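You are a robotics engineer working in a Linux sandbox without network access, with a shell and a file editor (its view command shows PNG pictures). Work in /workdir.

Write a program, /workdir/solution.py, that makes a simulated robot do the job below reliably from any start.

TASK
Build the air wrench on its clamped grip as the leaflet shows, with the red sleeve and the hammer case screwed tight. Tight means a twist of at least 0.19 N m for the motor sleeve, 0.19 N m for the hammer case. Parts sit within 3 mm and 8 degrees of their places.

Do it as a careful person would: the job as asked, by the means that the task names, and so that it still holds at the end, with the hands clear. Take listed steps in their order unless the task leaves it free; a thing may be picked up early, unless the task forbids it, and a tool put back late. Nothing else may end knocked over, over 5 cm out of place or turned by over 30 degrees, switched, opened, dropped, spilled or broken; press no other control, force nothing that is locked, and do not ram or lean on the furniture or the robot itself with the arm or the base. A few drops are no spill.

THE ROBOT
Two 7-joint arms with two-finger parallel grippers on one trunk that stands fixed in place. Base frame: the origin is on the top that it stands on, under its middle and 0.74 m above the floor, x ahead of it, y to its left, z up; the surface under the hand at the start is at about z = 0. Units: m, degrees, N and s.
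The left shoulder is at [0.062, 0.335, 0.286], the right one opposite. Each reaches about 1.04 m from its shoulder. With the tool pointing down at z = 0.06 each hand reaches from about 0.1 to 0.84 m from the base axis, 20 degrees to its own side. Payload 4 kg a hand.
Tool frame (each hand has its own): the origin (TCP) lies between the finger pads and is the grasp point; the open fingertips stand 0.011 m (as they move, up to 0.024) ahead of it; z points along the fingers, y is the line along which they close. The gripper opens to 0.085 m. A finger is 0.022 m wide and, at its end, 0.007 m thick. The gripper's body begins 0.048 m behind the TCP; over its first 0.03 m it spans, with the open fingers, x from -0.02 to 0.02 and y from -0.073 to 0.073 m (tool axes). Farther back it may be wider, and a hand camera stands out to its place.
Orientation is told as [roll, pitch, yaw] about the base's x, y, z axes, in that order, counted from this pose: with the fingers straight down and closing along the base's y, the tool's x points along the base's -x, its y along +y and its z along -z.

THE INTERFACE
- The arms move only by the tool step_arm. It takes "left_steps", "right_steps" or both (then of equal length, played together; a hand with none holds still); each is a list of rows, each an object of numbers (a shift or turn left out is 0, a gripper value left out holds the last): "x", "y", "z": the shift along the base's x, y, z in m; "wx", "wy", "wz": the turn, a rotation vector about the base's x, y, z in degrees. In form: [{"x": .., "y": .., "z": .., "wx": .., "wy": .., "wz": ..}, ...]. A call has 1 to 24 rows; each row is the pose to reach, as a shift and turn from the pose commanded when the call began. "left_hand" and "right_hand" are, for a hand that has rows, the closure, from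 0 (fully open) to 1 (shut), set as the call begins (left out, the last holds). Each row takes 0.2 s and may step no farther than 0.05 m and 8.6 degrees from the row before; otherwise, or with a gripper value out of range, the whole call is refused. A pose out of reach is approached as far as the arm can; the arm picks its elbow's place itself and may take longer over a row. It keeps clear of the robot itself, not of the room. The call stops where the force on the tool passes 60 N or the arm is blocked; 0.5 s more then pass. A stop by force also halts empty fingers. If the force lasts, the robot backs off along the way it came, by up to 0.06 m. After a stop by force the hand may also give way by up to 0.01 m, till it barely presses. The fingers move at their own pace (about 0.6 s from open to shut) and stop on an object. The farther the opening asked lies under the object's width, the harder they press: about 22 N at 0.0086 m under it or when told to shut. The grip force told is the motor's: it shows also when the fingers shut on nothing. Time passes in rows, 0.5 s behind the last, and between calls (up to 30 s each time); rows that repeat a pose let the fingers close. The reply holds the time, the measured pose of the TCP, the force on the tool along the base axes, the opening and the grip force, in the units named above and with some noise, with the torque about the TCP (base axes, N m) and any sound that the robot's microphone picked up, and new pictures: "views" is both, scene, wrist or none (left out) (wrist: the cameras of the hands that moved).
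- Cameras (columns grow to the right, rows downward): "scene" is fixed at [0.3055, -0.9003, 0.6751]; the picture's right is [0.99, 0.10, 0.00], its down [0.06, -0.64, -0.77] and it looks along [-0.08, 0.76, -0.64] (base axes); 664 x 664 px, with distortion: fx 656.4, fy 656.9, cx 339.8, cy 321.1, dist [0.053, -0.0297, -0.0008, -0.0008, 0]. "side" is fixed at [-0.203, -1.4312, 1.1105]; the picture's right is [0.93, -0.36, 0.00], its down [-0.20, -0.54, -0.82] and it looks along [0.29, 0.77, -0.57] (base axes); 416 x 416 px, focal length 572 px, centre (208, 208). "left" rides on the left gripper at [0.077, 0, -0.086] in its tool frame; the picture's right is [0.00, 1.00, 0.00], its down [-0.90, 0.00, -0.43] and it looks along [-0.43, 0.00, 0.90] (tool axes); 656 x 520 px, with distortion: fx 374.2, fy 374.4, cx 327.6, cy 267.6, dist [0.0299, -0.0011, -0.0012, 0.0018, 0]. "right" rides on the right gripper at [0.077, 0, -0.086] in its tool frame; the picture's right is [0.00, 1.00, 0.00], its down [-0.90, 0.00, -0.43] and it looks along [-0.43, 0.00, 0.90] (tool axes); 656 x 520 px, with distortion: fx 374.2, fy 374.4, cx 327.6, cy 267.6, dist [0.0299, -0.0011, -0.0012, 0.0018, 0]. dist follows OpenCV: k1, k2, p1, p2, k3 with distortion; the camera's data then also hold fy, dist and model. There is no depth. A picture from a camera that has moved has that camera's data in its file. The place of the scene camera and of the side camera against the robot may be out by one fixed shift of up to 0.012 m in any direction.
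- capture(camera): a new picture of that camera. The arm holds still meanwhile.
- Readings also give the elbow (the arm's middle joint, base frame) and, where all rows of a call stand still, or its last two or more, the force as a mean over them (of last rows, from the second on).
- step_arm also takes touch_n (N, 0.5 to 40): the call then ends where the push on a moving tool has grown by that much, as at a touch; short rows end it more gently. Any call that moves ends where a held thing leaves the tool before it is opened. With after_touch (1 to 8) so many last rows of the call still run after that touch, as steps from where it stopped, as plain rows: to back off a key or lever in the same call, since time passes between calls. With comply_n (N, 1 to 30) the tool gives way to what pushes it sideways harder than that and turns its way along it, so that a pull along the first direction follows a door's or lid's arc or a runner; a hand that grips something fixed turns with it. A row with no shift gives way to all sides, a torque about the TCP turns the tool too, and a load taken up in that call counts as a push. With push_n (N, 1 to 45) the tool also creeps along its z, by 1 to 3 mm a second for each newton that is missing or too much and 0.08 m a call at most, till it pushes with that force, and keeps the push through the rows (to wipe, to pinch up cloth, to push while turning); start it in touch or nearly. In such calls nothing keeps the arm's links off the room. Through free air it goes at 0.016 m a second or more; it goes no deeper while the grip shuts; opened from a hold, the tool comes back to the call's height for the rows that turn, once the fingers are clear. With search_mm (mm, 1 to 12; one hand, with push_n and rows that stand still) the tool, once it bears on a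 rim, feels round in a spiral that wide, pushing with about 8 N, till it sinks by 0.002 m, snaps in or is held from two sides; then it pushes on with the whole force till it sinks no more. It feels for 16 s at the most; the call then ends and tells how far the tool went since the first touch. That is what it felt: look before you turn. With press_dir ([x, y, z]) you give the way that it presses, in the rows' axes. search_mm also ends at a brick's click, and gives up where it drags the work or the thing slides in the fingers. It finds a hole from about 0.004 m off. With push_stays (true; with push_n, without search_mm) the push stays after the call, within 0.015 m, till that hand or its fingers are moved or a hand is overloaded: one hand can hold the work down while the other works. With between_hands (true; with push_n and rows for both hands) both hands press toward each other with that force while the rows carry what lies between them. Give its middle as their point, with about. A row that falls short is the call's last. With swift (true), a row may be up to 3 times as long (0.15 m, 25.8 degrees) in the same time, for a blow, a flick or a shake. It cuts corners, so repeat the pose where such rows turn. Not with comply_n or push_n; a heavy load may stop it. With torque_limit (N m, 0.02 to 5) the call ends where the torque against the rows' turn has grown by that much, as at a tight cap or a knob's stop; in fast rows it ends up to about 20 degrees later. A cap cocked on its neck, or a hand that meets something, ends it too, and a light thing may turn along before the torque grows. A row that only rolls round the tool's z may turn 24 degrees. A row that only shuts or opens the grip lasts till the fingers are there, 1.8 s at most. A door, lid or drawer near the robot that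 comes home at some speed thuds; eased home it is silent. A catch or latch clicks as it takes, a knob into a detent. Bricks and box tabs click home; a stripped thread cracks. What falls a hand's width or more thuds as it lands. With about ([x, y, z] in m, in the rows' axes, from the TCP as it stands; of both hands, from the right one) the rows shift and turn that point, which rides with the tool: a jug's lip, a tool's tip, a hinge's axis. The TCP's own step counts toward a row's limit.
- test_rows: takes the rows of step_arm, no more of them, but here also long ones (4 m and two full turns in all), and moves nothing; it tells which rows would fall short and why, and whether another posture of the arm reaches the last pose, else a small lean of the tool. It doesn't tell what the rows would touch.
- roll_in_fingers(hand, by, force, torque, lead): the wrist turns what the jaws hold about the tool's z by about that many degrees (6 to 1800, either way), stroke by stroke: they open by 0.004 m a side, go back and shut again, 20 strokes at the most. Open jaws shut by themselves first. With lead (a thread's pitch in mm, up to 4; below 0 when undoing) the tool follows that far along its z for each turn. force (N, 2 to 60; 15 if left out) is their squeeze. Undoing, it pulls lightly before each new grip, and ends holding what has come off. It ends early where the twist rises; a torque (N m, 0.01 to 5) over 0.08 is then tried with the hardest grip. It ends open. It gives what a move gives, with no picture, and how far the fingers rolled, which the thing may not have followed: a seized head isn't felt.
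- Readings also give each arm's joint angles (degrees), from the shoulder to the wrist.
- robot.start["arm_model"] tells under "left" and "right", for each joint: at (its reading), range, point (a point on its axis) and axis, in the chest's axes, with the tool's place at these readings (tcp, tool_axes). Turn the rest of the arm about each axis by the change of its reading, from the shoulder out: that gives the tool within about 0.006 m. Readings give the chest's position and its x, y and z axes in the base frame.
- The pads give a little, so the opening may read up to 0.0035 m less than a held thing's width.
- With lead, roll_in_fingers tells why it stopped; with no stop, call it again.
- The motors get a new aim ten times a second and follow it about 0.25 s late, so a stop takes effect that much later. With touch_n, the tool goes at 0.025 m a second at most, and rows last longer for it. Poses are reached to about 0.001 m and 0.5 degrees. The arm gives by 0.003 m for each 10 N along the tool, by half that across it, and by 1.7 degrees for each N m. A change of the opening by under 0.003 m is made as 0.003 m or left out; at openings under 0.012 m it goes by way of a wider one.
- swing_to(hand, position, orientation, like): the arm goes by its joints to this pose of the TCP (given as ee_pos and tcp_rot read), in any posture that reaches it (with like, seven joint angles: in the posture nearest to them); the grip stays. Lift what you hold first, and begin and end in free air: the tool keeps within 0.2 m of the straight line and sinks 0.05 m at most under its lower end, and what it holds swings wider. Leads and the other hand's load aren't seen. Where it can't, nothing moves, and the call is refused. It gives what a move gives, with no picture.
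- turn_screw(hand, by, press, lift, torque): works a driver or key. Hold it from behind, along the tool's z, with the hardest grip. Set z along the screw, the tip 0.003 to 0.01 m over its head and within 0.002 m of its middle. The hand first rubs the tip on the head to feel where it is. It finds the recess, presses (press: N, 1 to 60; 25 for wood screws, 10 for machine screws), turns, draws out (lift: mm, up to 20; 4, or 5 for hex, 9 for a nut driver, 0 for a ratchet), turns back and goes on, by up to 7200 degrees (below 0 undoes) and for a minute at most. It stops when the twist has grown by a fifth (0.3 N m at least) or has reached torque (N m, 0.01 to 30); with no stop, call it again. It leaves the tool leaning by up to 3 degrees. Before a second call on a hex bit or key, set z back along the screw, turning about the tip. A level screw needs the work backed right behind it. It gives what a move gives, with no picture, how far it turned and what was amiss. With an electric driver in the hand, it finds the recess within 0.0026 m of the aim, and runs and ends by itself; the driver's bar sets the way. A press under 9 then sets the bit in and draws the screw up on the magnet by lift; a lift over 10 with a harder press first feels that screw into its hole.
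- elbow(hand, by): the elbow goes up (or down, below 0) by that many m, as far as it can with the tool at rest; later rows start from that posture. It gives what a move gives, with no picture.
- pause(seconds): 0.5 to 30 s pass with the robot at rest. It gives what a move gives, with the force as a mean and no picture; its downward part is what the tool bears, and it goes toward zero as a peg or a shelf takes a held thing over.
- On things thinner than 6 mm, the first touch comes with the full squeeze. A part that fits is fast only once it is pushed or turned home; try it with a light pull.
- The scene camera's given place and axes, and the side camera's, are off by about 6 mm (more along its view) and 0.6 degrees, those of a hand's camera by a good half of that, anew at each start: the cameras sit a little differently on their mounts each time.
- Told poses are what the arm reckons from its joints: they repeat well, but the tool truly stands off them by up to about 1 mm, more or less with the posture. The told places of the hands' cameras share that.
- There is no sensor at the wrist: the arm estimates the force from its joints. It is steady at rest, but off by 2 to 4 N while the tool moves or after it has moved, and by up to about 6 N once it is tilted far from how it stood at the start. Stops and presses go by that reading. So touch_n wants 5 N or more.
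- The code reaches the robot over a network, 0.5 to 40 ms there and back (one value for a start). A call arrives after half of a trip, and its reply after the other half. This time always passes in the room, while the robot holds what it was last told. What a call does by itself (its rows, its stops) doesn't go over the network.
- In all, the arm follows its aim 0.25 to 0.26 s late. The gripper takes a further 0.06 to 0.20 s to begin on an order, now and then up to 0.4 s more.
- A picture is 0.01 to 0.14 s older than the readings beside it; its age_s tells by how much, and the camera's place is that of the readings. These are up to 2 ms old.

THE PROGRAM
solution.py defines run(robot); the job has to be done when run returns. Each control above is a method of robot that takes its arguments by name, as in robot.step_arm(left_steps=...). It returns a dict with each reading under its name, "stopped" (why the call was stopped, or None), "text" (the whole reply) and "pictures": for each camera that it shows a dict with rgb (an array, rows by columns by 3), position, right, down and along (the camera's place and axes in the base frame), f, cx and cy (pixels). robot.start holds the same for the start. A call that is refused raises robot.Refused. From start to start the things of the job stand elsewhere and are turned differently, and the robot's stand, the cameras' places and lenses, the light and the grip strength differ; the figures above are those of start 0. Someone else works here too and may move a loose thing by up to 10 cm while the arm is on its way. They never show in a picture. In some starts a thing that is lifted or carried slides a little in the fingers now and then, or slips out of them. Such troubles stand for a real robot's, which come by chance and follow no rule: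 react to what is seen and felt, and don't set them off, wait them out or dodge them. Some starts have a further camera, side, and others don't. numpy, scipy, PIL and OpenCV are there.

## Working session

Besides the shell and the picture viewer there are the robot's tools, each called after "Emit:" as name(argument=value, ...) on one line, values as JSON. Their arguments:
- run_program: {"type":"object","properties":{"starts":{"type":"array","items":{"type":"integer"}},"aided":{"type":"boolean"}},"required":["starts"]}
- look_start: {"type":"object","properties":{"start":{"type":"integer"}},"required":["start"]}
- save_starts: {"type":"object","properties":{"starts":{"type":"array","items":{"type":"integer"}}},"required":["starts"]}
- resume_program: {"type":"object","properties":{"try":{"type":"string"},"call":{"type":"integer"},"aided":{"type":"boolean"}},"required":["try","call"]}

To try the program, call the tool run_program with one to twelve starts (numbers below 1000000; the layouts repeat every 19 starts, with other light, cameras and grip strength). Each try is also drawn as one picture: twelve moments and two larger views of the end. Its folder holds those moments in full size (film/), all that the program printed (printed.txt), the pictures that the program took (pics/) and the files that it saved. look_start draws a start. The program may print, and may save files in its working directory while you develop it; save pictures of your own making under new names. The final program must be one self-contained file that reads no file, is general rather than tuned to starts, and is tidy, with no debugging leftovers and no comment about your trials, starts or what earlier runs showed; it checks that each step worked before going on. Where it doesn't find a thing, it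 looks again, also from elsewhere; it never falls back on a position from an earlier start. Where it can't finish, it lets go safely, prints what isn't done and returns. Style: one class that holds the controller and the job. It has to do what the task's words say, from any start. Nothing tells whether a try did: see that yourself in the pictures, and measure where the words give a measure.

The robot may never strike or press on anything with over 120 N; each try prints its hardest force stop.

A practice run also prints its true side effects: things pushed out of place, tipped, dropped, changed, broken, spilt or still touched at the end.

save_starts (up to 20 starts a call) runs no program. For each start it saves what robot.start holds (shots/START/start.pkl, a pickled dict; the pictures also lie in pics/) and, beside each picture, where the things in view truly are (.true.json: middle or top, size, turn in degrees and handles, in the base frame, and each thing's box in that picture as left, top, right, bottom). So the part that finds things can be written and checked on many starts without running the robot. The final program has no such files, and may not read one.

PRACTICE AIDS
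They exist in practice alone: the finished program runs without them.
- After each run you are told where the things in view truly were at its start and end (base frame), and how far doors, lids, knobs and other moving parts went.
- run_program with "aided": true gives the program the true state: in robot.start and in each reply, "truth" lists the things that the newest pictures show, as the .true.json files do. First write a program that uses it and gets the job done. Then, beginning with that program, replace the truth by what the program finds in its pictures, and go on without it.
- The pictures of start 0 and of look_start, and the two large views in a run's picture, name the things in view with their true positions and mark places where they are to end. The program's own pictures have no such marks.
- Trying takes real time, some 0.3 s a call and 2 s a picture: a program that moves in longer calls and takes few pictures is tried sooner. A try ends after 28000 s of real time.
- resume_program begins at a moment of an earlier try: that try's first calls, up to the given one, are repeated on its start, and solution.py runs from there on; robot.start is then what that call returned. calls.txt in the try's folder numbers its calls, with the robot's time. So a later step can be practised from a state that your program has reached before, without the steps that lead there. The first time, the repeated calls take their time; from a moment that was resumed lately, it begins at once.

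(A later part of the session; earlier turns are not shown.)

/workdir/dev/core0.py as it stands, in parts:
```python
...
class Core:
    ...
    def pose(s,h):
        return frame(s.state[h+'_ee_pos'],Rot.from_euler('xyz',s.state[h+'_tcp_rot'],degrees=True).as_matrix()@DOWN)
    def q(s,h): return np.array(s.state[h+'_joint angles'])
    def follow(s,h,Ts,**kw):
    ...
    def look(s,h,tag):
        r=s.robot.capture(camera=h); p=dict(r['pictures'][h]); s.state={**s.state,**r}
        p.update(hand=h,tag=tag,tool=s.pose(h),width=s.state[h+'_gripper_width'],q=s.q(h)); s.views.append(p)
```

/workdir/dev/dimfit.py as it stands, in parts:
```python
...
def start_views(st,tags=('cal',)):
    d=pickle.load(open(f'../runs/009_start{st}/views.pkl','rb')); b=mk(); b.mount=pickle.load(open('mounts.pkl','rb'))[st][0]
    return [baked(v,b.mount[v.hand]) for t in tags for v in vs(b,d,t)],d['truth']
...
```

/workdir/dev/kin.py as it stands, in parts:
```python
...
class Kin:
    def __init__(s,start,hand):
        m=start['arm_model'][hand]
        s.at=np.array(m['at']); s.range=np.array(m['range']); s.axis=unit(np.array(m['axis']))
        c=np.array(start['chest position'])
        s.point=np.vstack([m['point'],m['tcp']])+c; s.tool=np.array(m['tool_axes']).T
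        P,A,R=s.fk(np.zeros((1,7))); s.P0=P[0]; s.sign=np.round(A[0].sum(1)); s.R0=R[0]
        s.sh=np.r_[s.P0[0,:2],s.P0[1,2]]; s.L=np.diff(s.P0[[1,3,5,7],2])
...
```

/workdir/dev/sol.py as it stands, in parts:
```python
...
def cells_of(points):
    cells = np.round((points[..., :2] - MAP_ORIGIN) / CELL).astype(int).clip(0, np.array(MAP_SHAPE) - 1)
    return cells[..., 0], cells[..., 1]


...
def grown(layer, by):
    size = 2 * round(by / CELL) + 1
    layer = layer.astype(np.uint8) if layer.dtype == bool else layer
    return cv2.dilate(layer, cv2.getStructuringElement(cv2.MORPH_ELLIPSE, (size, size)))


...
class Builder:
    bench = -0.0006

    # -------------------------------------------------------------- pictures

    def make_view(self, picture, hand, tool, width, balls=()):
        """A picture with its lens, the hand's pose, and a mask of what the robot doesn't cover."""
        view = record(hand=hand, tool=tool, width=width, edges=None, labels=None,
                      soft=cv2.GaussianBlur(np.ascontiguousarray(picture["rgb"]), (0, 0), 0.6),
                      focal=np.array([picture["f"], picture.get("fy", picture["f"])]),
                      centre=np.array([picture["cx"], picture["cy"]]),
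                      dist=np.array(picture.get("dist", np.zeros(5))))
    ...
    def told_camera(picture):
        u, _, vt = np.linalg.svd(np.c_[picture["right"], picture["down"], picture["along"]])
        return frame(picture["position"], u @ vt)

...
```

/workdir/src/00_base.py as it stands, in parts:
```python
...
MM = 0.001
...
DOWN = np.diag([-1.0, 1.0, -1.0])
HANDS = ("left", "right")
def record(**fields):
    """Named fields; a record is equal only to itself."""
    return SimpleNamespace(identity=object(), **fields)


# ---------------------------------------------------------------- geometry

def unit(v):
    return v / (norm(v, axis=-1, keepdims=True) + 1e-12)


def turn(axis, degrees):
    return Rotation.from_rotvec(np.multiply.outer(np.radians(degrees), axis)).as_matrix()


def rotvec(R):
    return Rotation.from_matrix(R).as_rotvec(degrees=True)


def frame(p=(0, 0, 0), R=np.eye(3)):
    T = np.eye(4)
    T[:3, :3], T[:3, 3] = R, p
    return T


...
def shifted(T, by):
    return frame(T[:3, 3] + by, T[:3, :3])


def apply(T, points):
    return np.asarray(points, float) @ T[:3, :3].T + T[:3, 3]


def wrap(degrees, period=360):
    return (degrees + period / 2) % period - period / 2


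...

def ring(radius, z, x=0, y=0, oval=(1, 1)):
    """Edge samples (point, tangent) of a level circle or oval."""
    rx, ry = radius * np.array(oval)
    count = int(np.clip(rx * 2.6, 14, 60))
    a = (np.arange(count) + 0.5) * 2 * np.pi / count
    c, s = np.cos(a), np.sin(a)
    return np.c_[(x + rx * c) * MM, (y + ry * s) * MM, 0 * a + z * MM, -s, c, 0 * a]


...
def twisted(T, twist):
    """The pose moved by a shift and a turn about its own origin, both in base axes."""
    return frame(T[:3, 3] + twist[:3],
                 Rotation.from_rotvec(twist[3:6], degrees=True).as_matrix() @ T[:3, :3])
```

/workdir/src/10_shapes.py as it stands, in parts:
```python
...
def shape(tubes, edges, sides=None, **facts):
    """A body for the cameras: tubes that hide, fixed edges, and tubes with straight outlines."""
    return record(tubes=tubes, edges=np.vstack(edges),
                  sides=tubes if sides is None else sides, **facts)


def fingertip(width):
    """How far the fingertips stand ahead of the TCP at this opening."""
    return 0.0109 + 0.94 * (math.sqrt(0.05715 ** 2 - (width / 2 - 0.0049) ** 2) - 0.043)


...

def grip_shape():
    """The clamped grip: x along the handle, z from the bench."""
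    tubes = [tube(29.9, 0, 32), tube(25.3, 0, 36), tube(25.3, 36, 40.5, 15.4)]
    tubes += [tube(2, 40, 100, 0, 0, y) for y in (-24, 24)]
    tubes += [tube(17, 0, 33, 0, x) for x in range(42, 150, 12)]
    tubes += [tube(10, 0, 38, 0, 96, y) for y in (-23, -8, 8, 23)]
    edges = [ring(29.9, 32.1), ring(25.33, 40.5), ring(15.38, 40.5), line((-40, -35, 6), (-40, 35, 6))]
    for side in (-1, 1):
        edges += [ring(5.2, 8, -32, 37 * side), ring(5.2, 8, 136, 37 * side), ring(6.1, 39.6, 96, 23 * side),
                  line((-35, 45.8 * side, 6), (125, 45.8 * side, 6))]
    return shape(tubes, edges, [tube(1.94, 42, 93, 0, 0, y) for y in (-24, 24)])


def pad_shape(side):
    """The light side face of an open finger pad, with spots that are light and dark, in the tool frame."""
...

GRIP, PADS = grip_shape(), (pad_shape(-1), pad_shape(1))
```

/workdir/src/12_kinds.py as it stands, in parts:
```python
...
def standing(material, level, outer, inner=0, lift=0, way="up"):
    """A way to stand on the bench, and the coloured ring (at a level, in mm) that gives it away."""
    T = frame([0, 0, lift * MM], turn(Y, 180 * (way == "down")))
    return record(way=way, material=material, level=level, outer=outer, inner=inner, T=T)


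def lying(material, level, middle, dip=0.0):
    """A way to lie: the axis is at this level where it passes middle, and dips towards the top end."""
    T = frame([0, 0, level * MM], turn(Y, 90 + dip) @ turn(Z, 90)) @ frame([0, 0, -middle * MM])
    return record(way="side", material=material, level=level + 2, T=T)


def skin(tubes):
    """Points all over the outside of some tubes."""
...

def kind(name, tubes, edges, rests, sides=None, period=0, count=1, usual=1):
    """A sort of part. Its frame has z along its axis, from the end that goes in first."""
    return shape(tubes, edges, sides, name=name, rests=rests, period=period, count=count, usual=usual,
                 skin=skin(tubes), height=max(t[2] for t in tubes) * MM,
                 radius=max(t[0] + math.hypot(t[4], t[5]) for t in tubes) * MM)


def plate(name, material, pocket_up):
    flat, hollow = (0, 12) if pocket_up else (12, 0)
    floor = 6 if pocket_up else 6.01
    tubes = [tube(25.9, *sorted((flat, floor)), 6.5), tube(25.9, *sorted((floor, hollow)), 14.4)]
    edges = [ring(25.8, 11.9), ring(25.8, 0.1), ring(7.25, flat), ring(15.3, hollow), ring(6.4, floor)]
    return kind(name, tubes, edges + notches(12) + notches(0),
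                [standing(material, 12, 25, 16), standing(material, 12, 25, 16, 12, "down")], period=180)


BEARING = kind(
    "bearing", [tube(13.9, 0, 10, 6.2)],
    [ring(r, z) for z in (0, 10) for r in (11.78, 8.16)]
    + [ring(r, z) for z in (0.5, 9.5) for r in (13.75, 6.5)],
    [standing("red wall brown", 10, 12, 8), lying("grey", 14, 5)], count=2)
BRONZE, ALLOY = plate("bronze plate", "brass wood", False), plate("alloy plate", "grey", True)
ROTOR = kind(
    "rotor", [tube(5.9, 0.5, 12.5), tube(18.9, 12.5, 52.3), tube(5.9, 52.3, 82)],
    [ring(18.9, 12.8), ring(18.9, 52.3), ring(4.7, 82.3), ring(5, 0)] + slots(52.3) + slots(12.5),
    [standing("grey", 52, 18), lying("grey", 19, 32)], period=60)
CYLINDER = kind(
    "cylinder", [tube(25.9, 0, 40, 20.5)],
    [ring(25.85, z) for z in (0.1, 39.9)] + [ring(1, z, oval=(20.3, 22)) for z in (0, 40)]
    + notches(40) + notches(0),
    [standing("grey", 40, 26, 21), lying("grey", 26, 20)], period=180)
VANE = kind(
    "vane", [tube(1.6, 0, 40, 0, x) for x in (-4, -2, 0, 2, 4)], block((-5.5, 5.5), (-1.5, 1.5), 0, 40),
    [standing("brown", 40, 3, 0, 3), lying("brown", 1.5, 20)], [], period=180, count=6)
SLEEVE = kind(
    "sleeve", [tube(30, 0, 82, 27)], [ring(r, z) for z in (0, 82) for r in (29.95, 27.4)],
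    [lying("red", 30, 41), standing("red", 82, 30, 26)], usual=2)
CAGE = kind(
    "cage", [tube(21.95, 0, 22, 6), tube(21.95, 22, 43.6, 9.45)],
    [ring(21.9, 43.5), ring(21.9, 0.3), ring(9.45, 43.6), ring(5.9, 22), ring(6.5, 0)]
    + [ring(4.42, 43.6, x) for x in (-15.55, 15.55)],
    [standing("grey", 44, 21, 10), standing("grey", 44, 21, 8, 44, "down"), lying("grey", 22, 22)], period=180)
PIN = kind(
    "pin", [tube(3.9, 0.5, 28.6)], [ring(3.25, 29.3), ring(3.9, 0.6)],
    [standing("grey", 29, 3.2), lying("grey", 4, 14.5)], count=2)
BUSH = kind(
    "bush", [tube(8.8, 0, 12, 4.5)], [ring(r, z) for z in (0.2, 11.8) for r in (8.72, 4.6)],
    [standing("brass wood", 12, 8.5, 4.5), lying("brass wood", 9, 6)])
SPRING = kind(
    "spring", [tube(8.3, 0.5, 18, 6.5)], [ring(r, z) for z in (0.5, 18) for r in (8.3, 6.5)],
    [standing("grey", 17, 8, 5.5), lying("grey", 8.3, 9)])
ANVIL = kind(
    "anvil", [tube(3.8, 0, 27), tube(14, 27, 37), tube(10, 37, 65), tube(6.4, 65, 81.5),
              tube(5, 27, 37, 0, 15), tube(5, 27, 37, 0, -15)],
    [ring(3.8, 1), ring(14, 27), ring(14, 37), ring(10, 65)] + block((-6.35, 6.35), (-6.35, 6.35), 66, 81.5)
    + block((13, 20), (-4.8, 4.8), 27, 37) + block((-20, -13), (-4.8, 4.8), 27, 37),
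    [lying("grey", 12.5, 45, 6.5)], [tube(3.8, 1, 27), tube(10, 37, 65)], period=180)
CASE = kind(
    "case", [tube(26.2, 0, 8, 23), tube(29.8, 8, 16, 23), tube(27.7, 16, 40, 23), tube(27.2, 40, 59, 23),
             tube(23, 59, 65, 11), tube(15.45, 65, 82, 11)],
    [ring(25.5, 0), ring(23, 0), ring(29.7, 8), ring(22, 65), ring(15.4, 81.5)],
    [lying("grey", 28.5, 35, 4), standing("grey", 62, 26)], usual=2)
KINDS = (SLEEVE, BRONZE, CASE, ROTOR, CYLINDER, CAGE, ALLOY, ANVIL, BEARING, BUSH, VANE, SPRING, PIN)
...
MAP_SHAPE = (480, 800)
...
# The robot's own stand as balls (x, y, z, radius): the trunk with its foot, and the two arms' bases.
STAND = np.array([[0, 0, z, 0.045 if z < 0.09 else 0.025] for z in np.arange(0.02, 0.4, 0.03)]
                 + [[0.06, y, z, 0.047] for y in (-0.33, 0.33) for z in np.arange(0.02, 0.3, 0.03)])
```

View /workdir/my/leafz.png

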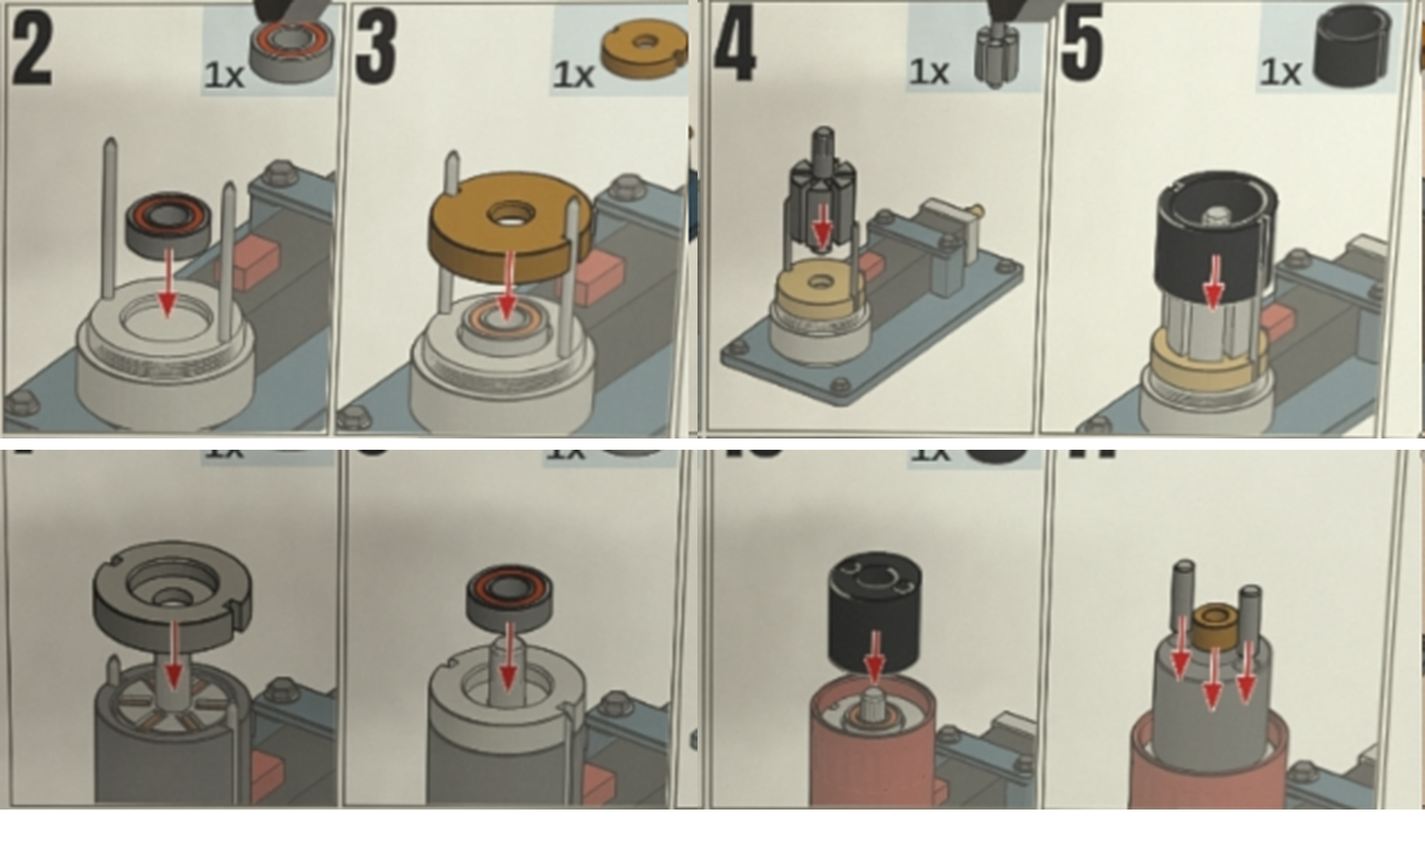

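```bash
cd /workdir; python3 - <<'E'
s=open('src/00_base.py').read()
s=s.replace('''    T = np.eye(4)
    T[:3, :3], T[:3, 3] = R, p
    return T''','''    T = np.zeros(np.broadcast_shapes(np.shape(p)[:-1], np.shape(R)[:-2]) + (4, 4))
    T[..., :3, :3], T[..., :3, 3], T[..., 3, 3] = R, p, 1
    return T''')
s=s.replace("return frame(T[:3, 3] + by, T[:3, :3])","return frame(T[..., :3, 3] + by, T[..., :3, :3])")
s=s.replace("    return np.asarray(points, float) @ T[:3, :3].T + T[:3, 3]","""    origin = T[:3, 3] if T.ndim == 2 else T[:, None, :3, 3]
    return np.asarray(points, float) @ np.swapaxes(T[..., :3, :3], -1, -2) + origin""")
s=s.replace('''def ring(radius''','''def box_skin(low, high, step):
    """Points all over the outside of a box."""
    ticks = [np.linspace(a, b, math.ceil((b - a) / step) + 1) for a, b in zip(low, high)]
    points = np.stack(np.meshgrid(*ticks), -1).reshape(-1, 3)
    return points[((points == low) | (points == high)).any(1)] * MM


def ring(radius''')
open('src/00_base.py','w').write(s)
s=open('src/10_shapes.py').read()
s=s.replace('''def grip_shape''','''def finger_skin(opening, width):
    """Points on both fingers while they close from an opening to a width, in the tool frame."""
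    gap, tip = opening / 2 / MM, fingertip(width) / MM
    finger = np.vstack([box_skin((-11, gap - 2, tip - 14), (11, gap + 7.5, tip), 4),
                        box_skin((-11, gap + 4, tip - 40), (11, gap + 13.5, tip - 7), 6),
                        box_skin((-15, gap + 5, tip - 55), (15, gap + 32, tip - 39), 8),
                        box_skin((-20, gap - 2, tip - 54), (20, gap + 14, tip - 42), 8)])
    return np.vstack([finger, finger * [1, -1, 1]])


def hand_skin():
    """Points on the palm, the cameras and the wrist, in the tool frame."""
    a = np.radians(np.arange(0, 360, 20))
    rings = [np.c_[r * np.cos(a), r * np.sin(a), 0 * a - back] * MM
             for r, backs in ((38, range(103, 170, 15)), (48, range(170, 360, 20))) for back in backs]
    return np.vstack(rings + [box_skin(low, high, 14) for low, high in (
        ((-20, -42, -103), (20, 42, -48)), ((-20, -72, -90), (20, 72, -62)), ((40, -15, -116), (97, 15, -80)),
        ((35, -45, -170), (82, 45, -137)), ((-56, -18, -122), (-33, 18, -83)))])


def grip_shape''').replace("GRIP, PADS = grip_shape(), (pad_shape(-1), pad_shape(1))","GRIP, PADS, HAND_SKIN = grip_shape(), (pad_shape(-1), pad_shape(1)), hand_skin()")
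open('src/10_shapes.py','w').write(s)

s=open('src/12_kinds.py').read()
s=s.replace('''def kind(name, tubes, edges, rests, sides=None, period=0, count=1, usual=1):
    """A sort of part. Its frame has z along its axis, from the end that goes in first."""
    return shape(tubes, edges, sides, name=name, rests=rests, period=period, count=count, usual=usual,
''','''def kind(name, tubes, edges, rests, hold, sides=None, period=0, count=1, usual=1, reversible=False):
    """A sort of part. Its frame has z along its axis, from the end that goes in first.

    hold tells its width where it is gripped, the level there, and how far the fingertips pass that.
    period is the turn after which it looks the same (0: any); the first usual rests are the common ones.
    """
    width, level, depth = np.array(hold) * MM
    return shape(tubes, edges, sides, name=name, rests=rests, period=period, count=count, usual=usual,
                 width=width, level=level, depth=depth, reversible=reversible,
''')
s=s.replace('''12, "down")], period=180)''','''12, "down")],
                (52, 7, 4.5), period=180)''')
s=s.replace('lying("grey", 14, 5)], count=2)','lying("grey", 14, 5)], (28, 8.5, 3), count=2, reversible=True)')
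s=s.replace('lying("grey", 19, 32)], period=60)','lying("grey", 19, 32)], (12, 68, 8), period=60)')
s=s.replace('lying("grey", 26, 20)], period=180)','lying("grey", 26, 20)], (52, 25, 8), period=180, reversible=True)')
s=s.replace('lying("brown", 1.5, 20)], [], period=180, count=6)','lying("brown", 1.5, 20)], (3, 34, 5), [], period=180, count=6,\n    reversible=True)')
s=s.replace('standing("red", 82, 30, 26)], usual=2)','standing("red", 82, 30, 26)], (60, 60, 9), usual=2, reversible=True)')
s=s.replace('lying("grey", 22, 22)], period=180)','lying("grey", 22, 22)],\n    (44, 28, 8), period=180)')
s=s.replace('lying("grey", 4, 14.5)], count=2)','lying("grey", 4, 14.5)], (8, 23, 5), count=2, reversible=True)')
s=s.replace('lying("brass wood", 9, 6)])','lying("brass wood", 9, 6)], (18, 9, 3.5), reversible=True)')
s=s.replace('lying("grey", 8.3, 9)])','lying("grey", 8.3, 9)], (16.6, 14, 4), reversible=True)')
s=s.replace('[lying("grey", 12.5, 45, 6.5)], [tube','[lying("grey", 12.5, 45, 6.5)], (20, 55, 5), [tube')
s=s.replace('standing("grey", 62, 26)], usual=2)','standing("grey", 62, 26)], (54.5, 48, 9), usual=2)')
s=s.replace("0.045 if z < 0.09 else 0.025] for z in np.arange(0.02, 0.4, 0.03)]","0.045 if z < 0.09 else 0.025] for z in np.arange(0.02, 0.9, 0.03)]")
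open('src/12_kinds.py','w').write(s)
E
cat > src/16_steps.py <<'E'


# ------------------------------------------------------------- the leaflet

def step(sort, z, entry, host, yaw=0, at=(0, 0), free=None, across=(0, 90), aside=0, pitches=(0,), lead=0):
    """One part's place in the grip's frame, and the way in.

    From the level entry on it may touch something; at the level free it is let go to slide home.
    host is the earlier step that it is lined up with. across bounds the angle between the jaws'
    travel and the handle; aside shifts the fingers off its middle; lead is its thread's pitch.
    """
    return record(sort=sort, seat=frame(np.array([*at, z]) * MM, turn(Z, yaw)), entry=entry * MM, host=host,
                  free=(z if free is None else free) * MM, across=across, aside=aside * MM, pitches=pitches,
                  lead=lead)


def leaflet():
    bearing = step(BEARING, 35.5, 40.5, None, across=(0, 20))
    bronze = step(BRONZE, 40.5, 101, None, 90, across=(0, 20))
    rotor = step(ROTOR, 40.3, 52.5, bronze)
    cylinder = step(CYLINDER, 52.5, 101, rotor, 90, across=(0, 50))
    vanes = [step(VANE, 52.5, 92.5, rotor, yaw, 14.4 * turn(Z, yaw)[:2, 0], free=74, aside=4.5)
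             for yaw in range(0, 360, 60)]
    alloy = step(ALLOY, 92.5, 122.5, rotor, 90, across=(0, 50))
    upper = step(BEARING, 98.5, 122.5, alloy, free=100)
    sleeve = step(SLEEVE, 32, 105, alloy, lead=2)
    cage = step(CAGE, 108.5, 122.5, upper, 90)
    pins = [step(PIN, 123, 152.5, cage, at=(0, y), free=136) for y in (-15.55, 15.55)]
    bush = step(BUSH, 122.5, 152.5, cage, free=148)
    spring = step(SPRING, 134.5, 152.5, cage, free=143.5)
    anvil = step(ANVIL, 125.5, 153, cage, pitches=(40, 45, 50, 55))
    case = step(CASE, 106, 172, cage, lead=2)
    return [bearing, bronze, rotor, cylinder, *vanes, alloy, upper, sleeve, cage, *pins, bush, spring, anvil, case]


LEAFLET = leaflet()
E
cat > src/20_class.py <<'E'


class Builder:
    """The controller and the job."""

    def __init__(self, robot):
        self.robot, self.state = robot, robot.start
        self.arm = {hand: self.read_arm(hand) for hand in HANDS}
        self.aim = {hand: self.pose(hand) for hand in HANDS}
        self.mount = {hand: inv(self.pose(hand)) @ self.told_camera(robot.start["pictures"][hand])
                      for hand in HANDS}
        self.bench = -0.0006
        self.room = np.zeros(MAP_SHAPE, np.float32)
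        self.wood = np.zeros(MAP_SHAPE, np.uint8)
        self.grip = {}
        self.parts = []
        self.stack = {}
        self.held = None
        self.parked = set()

    def log(self, *words):  #D
        def show(w):  #D
            if isinstance(w, np.ndarray): return "[" + " ".join("%.1f" % x for x in w.ravel()) + "]"  #D
            return "%.2f" % w if isinstance(w, float) else str(w)  #D
        with open("log.txt", "a") as f: print("%.0f" % self.state["time"], *map(show, words), file=f)  #D
  #D
    # ------------------------------------------------------------ the arms

    def pose(self, hand):
        R = Rotation.from_euler("xyz", self.state[hand + "_tcp_rot"], degrees=True).as_matrix()
        return frame(self.state[hand + "_ee_pos"], R @ DOWN)

    def width(self, hand):
        return self.state[hand + "_gripper_width"]

    def joints(self, hand):
        return np.array([self.state[hand + "_joint angles"]])

    def read_arm(self, hand):
        model = self.state["arm_model"][hand]
        arm = record(at=np.array(model["at"]), range=np.array(model["range"]), axes=unit(np.array(model["axis"])),
                     points=np.vstack([model["point"], model["tcp"]]) + self.state["chest position"],
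                     tool=np.array(model["tool_axes"]).T)
        points, axes, tool = (value[0] for value in self.chain(arm, np.zeros((1, 7))))
        arm.signs, arm.upright = np.round(axes.sum(1)), tool[:3, :3]
        arm.shoulder, arm.lengths = np.r_[points[0, :2], points[1, 2]], np.diff(points[1::2, 2])
        return arm

    @staticmethod
    def chain(arm, joints):
        """The joints' places and axes and the tool's pose, for rows of joint angles."""
        R, points, axes = np.tile(np.eye(3), (len(joints), 1, 1)), [np.tile(arm.points[0], (len(joints), 1))], []
        for j, axis in enumerate(arm.axes):
            axes.append(R @ axis)
            R = R @ turn(axis, joints[:, j] - arm.at[j])
            points.append(points[-1] + R @ (arm.points[j + 1] - arm.points[j]))
        return np.stack(points, 1), np.stack(axes, 1), frame(points[-1], R @ arm.tool)

    def postures(self, hand, tools):
        """Joint angles with the elbow up for these tool poses, and the degrees left to the nearest limit."""
        arm = self.arm[hand]
        upper, fore, wrist = arm.lengths
        reach = tools[:, :3, 3] - wrist * tools[:, :3, 2] - arm.shoulder
        length = norm(reach, axis=1)
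        bend = np.arccos(np.clip((length ** 2 - upper ** 2 - fore ** 2) / (2 * upper * fore), -1, 1))
        lean = np.arccos(reach[:, 2] / length) - np.arctan2(fore * np.sin(bend), upper + fore * np.cos(bend))
        heading, lean, bend = np.degrees([np.arctan2(reach[:, 1], reach[:, 0]), lean, bend])
        M = np.swapaxes(turn(Z, heading) @ turn(Y, lean + bend), 1, 2) @ tools[:, :3, :3] @ arm.upright.T
        hand_joints = np.degrees(np.c_[np.arctan2(M[:, 1, 2], M[:, 0, 2]), np.arccos(np.clip(M[:, 2, 2], -1, 1)),
                                       np.arctan2(M[:, 2, 1], -M[:, 2, 0])])
        flipped = abs(hand_joints[:, 0]) > 110
        hand_joints[flipped] = hand_joints[flipped] * [1, -1, 1] + [180, 0, 180]
        joints = wrap(np.c_[heading, lean, 0 * lean, bend, hand_joints] * arm.signs)
        spare = np.minimum(joints - arm.range[:, 0], arm.range[:, 1] - joints) * [1, 1, 1, 2, 1, 1, 0.6]
        return joints, np.minimum(spare.min(1), bend - 20)

    def links(self, hand, joints):
        """Points along the arm from above the shoulder to the palm, for rows of joint angles."""
        points = self.chain(self.arm[hand], joints)[0]
        return np.stack([points[:, j] + share * (points[:, j + 2] - points[:, j])
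                         for j, shares in ((1, (0.4, 0.55, 0.7, 0.85)), (3, (0, 0.2, 0.4, 0.6, 0.8)),
                                           (5, (0, 0.2, 0.4, 0.6, 0.8))) for share in shares], 1)

    # --------------------------------------------------------------- moving

    @staticmethod
    def between(A, B, stride):
        shift, twist = B[:3, 3] - A[:3, 3], rotvec(B[:3, :3] @ A[:3, :3].T)
        count = max(1, math.ceil(norm(shift) / stride), math.ceil(norm(twist) / 8))
        return [twisted(A, np.r_[shift, twist] * (k + 1) / count) for k in range(count)]

    def rows(self, hand, poses):
        A = self.aim[hand]
        return [dict(zip(("x", "y", "z", "wx", "wy", "wz"),
                         map(float, np.r_[T[:3, 3] - A[:3, 3], rotvec(T[:3, :3] @ A[:3, :3].T)]))) for T in poses]

    def move(self, hand, goal, stride=0.04, opening=None, rest=0, **options):
        """Goes straight to a pose, by so much a row; tells why it stopped short, if it did."""
        poses = self.between(self.aim[hand], goal, stride) + [goal] * rest
        if opening is not None:
            options[hand + "_hand"] = float(np.clip(1 - opening / 0.085, 0, 1))
        self.parked.discard(hand)
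        for first in range(0, len(poses), 24):
            start, part = self.aim[hand], poses[first:first + 24]
            self.state = self.robot.step_arm(**{hand + "_steps": self.rows(hand, part)}, **options)
            self.aim[hand], here = part[-1], self.pose(hand)
            stopped = self.state["stopped"]
            if stopped and "touch_n" in options and self.touched():
                way = part[-1][:3, 3] - start[:3, 3]
                share = (here[:3, 3] - start[:3, 3]) @ way / (way @ way + 1e-12)
                self.aim[hand] = shifted(part[-1], (np.clip(share, 0, 1) - 1) * way)
                return stopped
            if stopped or norm(here[:3, 3] - part[-1][:3, 3]) > 0.008:
                self.log("STOP", hand, stopped, (here[:3, 3] - part[-1][:3, 3]) / MM, self.state["text"][-260:])  #D
                self.aim[hand] = here
                return stopped or "out of reach"
        return None

    def touched(self):
        return "touch" in self.state["stopped"]

    def nudge(self, hand, by, **options):
        return self.move(hand, shifted(self.aim[hand], by), **options)

    def trim(self, hand, goal, within, tries=3):
        """Corrects the aim till the tool reads this near to the goal across the vertical."""
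        for _ in range(tries):
            miss = (goal[:3, 3] - self.pose(hand)[:3, 3]) * [1, 1, 0]
            self.log("    trim", miss[:2] / MM, rotvec(goal[:3, :3] @ self.pose(hand)[:3, :3].T))  #D
            if norm(miss) < within:
                break
            self.nudge(hand, miss)

    def swing(self, hand, goal):
        orientation = Rotation.from_matrix(goal[:3, :3] @ DOWN).as_euler("xyz", degrees=True)
        before, t0 = self.joints(hand), self.state["time"]  #D
        try:
            self.state = self.robot.swing_to(
                hand=hand, position=goal[:3, 3].tolist(), orientation=orientation.tolist(),
                like=self.postures(hand, goal[None])[0][0].tolist())
        except self.robot.Refused as why:
            self.log("REFUSED", why)  #D
            return False
        self.log("    swing", hand, abs(self.joints(hand) - before).max(), self.state["time"] - t0, self.joints(hand), self.state["stopped"])  #D
        self.parked.discard(hand)
        arrived = norm(self.pose(hand)[:3, 3] - goal[:3, 3]) < 0.005
        self.aim[hand] = goal if arrived else self.pose(hand)
        return arrived

    def carried_points(self, hand):
        points = [finger_skin(self.width(hand), self.width(hand))[::3], HAND_SKIN]
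        if self.held and self.held.hand == hand:
            points.append(apply(self.held.T, self.held.sort.skin[::9]))
        return np.vstack(points)

    def travel(self, hand, goal):
        """Goes up, across and down to a pose, high enough to clear all that is known."""
        self.park(other_than(hand))
        self.cross(hand, goal)

    def cross(self, hand, goal):
        here = self.aim[hand]
        heights, points = grown(self.heights(), 0.02), self.carried_points(hand)
        for level in (0.16, 0.2, 0.24, 0.28, 0.32, 0.36):
            ends = np.array([shifted(T, Z * max(0, level - T[2, 3])) for T in (here, goal)])
            joints = self.postures(hand, ends)[0]
            path = self.chain(self.arm[hand], np.linspace(*joints, 30))[2]
            swept = apply(path, points)
            known = heights[cells_of(swept)]
            gap = np.where(known < 0.31, swept[..., 2] - known, 1).min(1)
            if gap[2:-2].min() > min(0.05, gap[0], gap[-1]) - 0.005 and gap.min() > 0.025:
                break
        if ends[0][2, 3] > here[2, 3] + 0.002:
            self.move(hand, ends[0])
        if not self.swing(hand, ends[1]):
            raise RuntimeError(f"the {hand} arm finds no way")
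        if ends[1][2, 3] > goal[2, 3] + 0.001 and self.move(hand, goal, 0.025):
            raise RuntimeError(f"the {hand} arm is held up")

    @staticmethod
    def station(x, y, z=0.4, pitch=0, yaw=180):
        """The tool's pose that puts its camera at this place."""
        return frame([x, y, z], turn(Z, yaw - 180) @ turn(Y, pitch) @ turn(Z, 180) @ DOWN) @ frame([-0.077, 0, 0.086])

    def rest_pose(self, hand):
        if hand == "right":
            return self.station(0.4, -0.52)
        wall = grown(self.room, 0.17) > 0.95
        places = [y for y in (0.5, 0.44, 0.38, 0.32) if self.grip and not wall[cells_of(np.array([0.3, y]))]]
        return self.station(0.4, max(places, default=0.26))

    def park(self, hand):
        if hand not in self.parked:
            self.cross(hand, self.rest_pose(hand))
            self.parked.add(hand)

    def look(self, hand):
        reply = self.robot.capture(camera=hand)
        self.state = {**self.state, **reply}
        idle = other_than(hand)
        arm = self.links(idle, self.joints(idle))[0]
        view = self.make_view(reply["pictures"][hand], hand, self.pose(hand), self.width(hand),
                              np.vstack([STAND, np.c_[arm, np.full(len(arm), 0.06)]]))
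        self.save(view)  #D
        return view

    def save(self, view):  #D
        import pickle  #D
        self.shots = getattr(self, "shots", 0) + 1  #D
        self.log("    look", self.shots)  #D
        keep = {k: getattr(view, k) for k in ("hand", "tool", "width", "focal", "centre", "dist")}  #D
        with open("views.pkl", "ab") as f:  #D
            pickle.dump(dict(keep, n=self.shots, mount=dict(self.mount), grip=dict(self.grip), bench=self.bench,  #D
                             held=self.held and (self.held.sort.name, self.held.T),  #D
                             parts=[(p.sort.name, p.way.way, p.T) for p in self.parts],  #D
                             stack=[(s.sort.name, T) for s, T in self.stack.items()],  #D
                             jpg=cv2.imencode(".jpg", view.soft, [1, 97, cv2.IMWRITE_JPEG_SAMPLING_FACTOR, cv2.IMWRITE_JPEG_SAMPLING_FACTOR_444])[1]), f)  #D
  #D
E
cat >> src/00_base.py <<'E'
E
python3 - <<'E'
s=open('/workdir/src/00_base.py').read()
s=s.replace('''# ---------------------------------------------------------------- geometry
''','''def other_than(hand):
    return HANDS[hand == "left"]


# ---------------------------------------------------------------- geometry
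''')
open('/workdir/src/00_base.py','w').write(s)
E
grep -h -i -m3 "touch" runs/00*/printed.txt | head; python3 -c "
from types import SimpleNamespace as S
try: print(hash(S(a=1)))
except Exception as e: print(e)"
```

```text
touch t 29.1 err [-0.2  0.1 23.9] [-0.2  0.1  0.2] [3.1, 1.5, 2.5] 0.0 18.0 stopped in row 1 (right hand): the force on the tool changed by as much as was asked; the commanded pose now lies on the row's line, as far along as the tool got 34.3
touch t 32.5 err [ 0.9  0.2 25.9] [-0.2  0.1  0.1] [0.9, 2.1, -0.4] 0.0168 0.0 stopped in row 1 (right hand): the force on the tool changed by as much as was asked; the commanded pose now lies on the row's line, as far along as the tool got 37.8
touch t 35.8 err [-0.2 -0.7 23.1] [-0.2 -0.   0.1] [-0.2, 0.7, 2.4] 0.0339 0.5 stopped in row 1 (right hand): the force on the tool changed by as much as was asked; the commanded pose now lies on the row's line, as far along as the tool got 41.3
unhashable type: 'types.SimpleNamespace'
```

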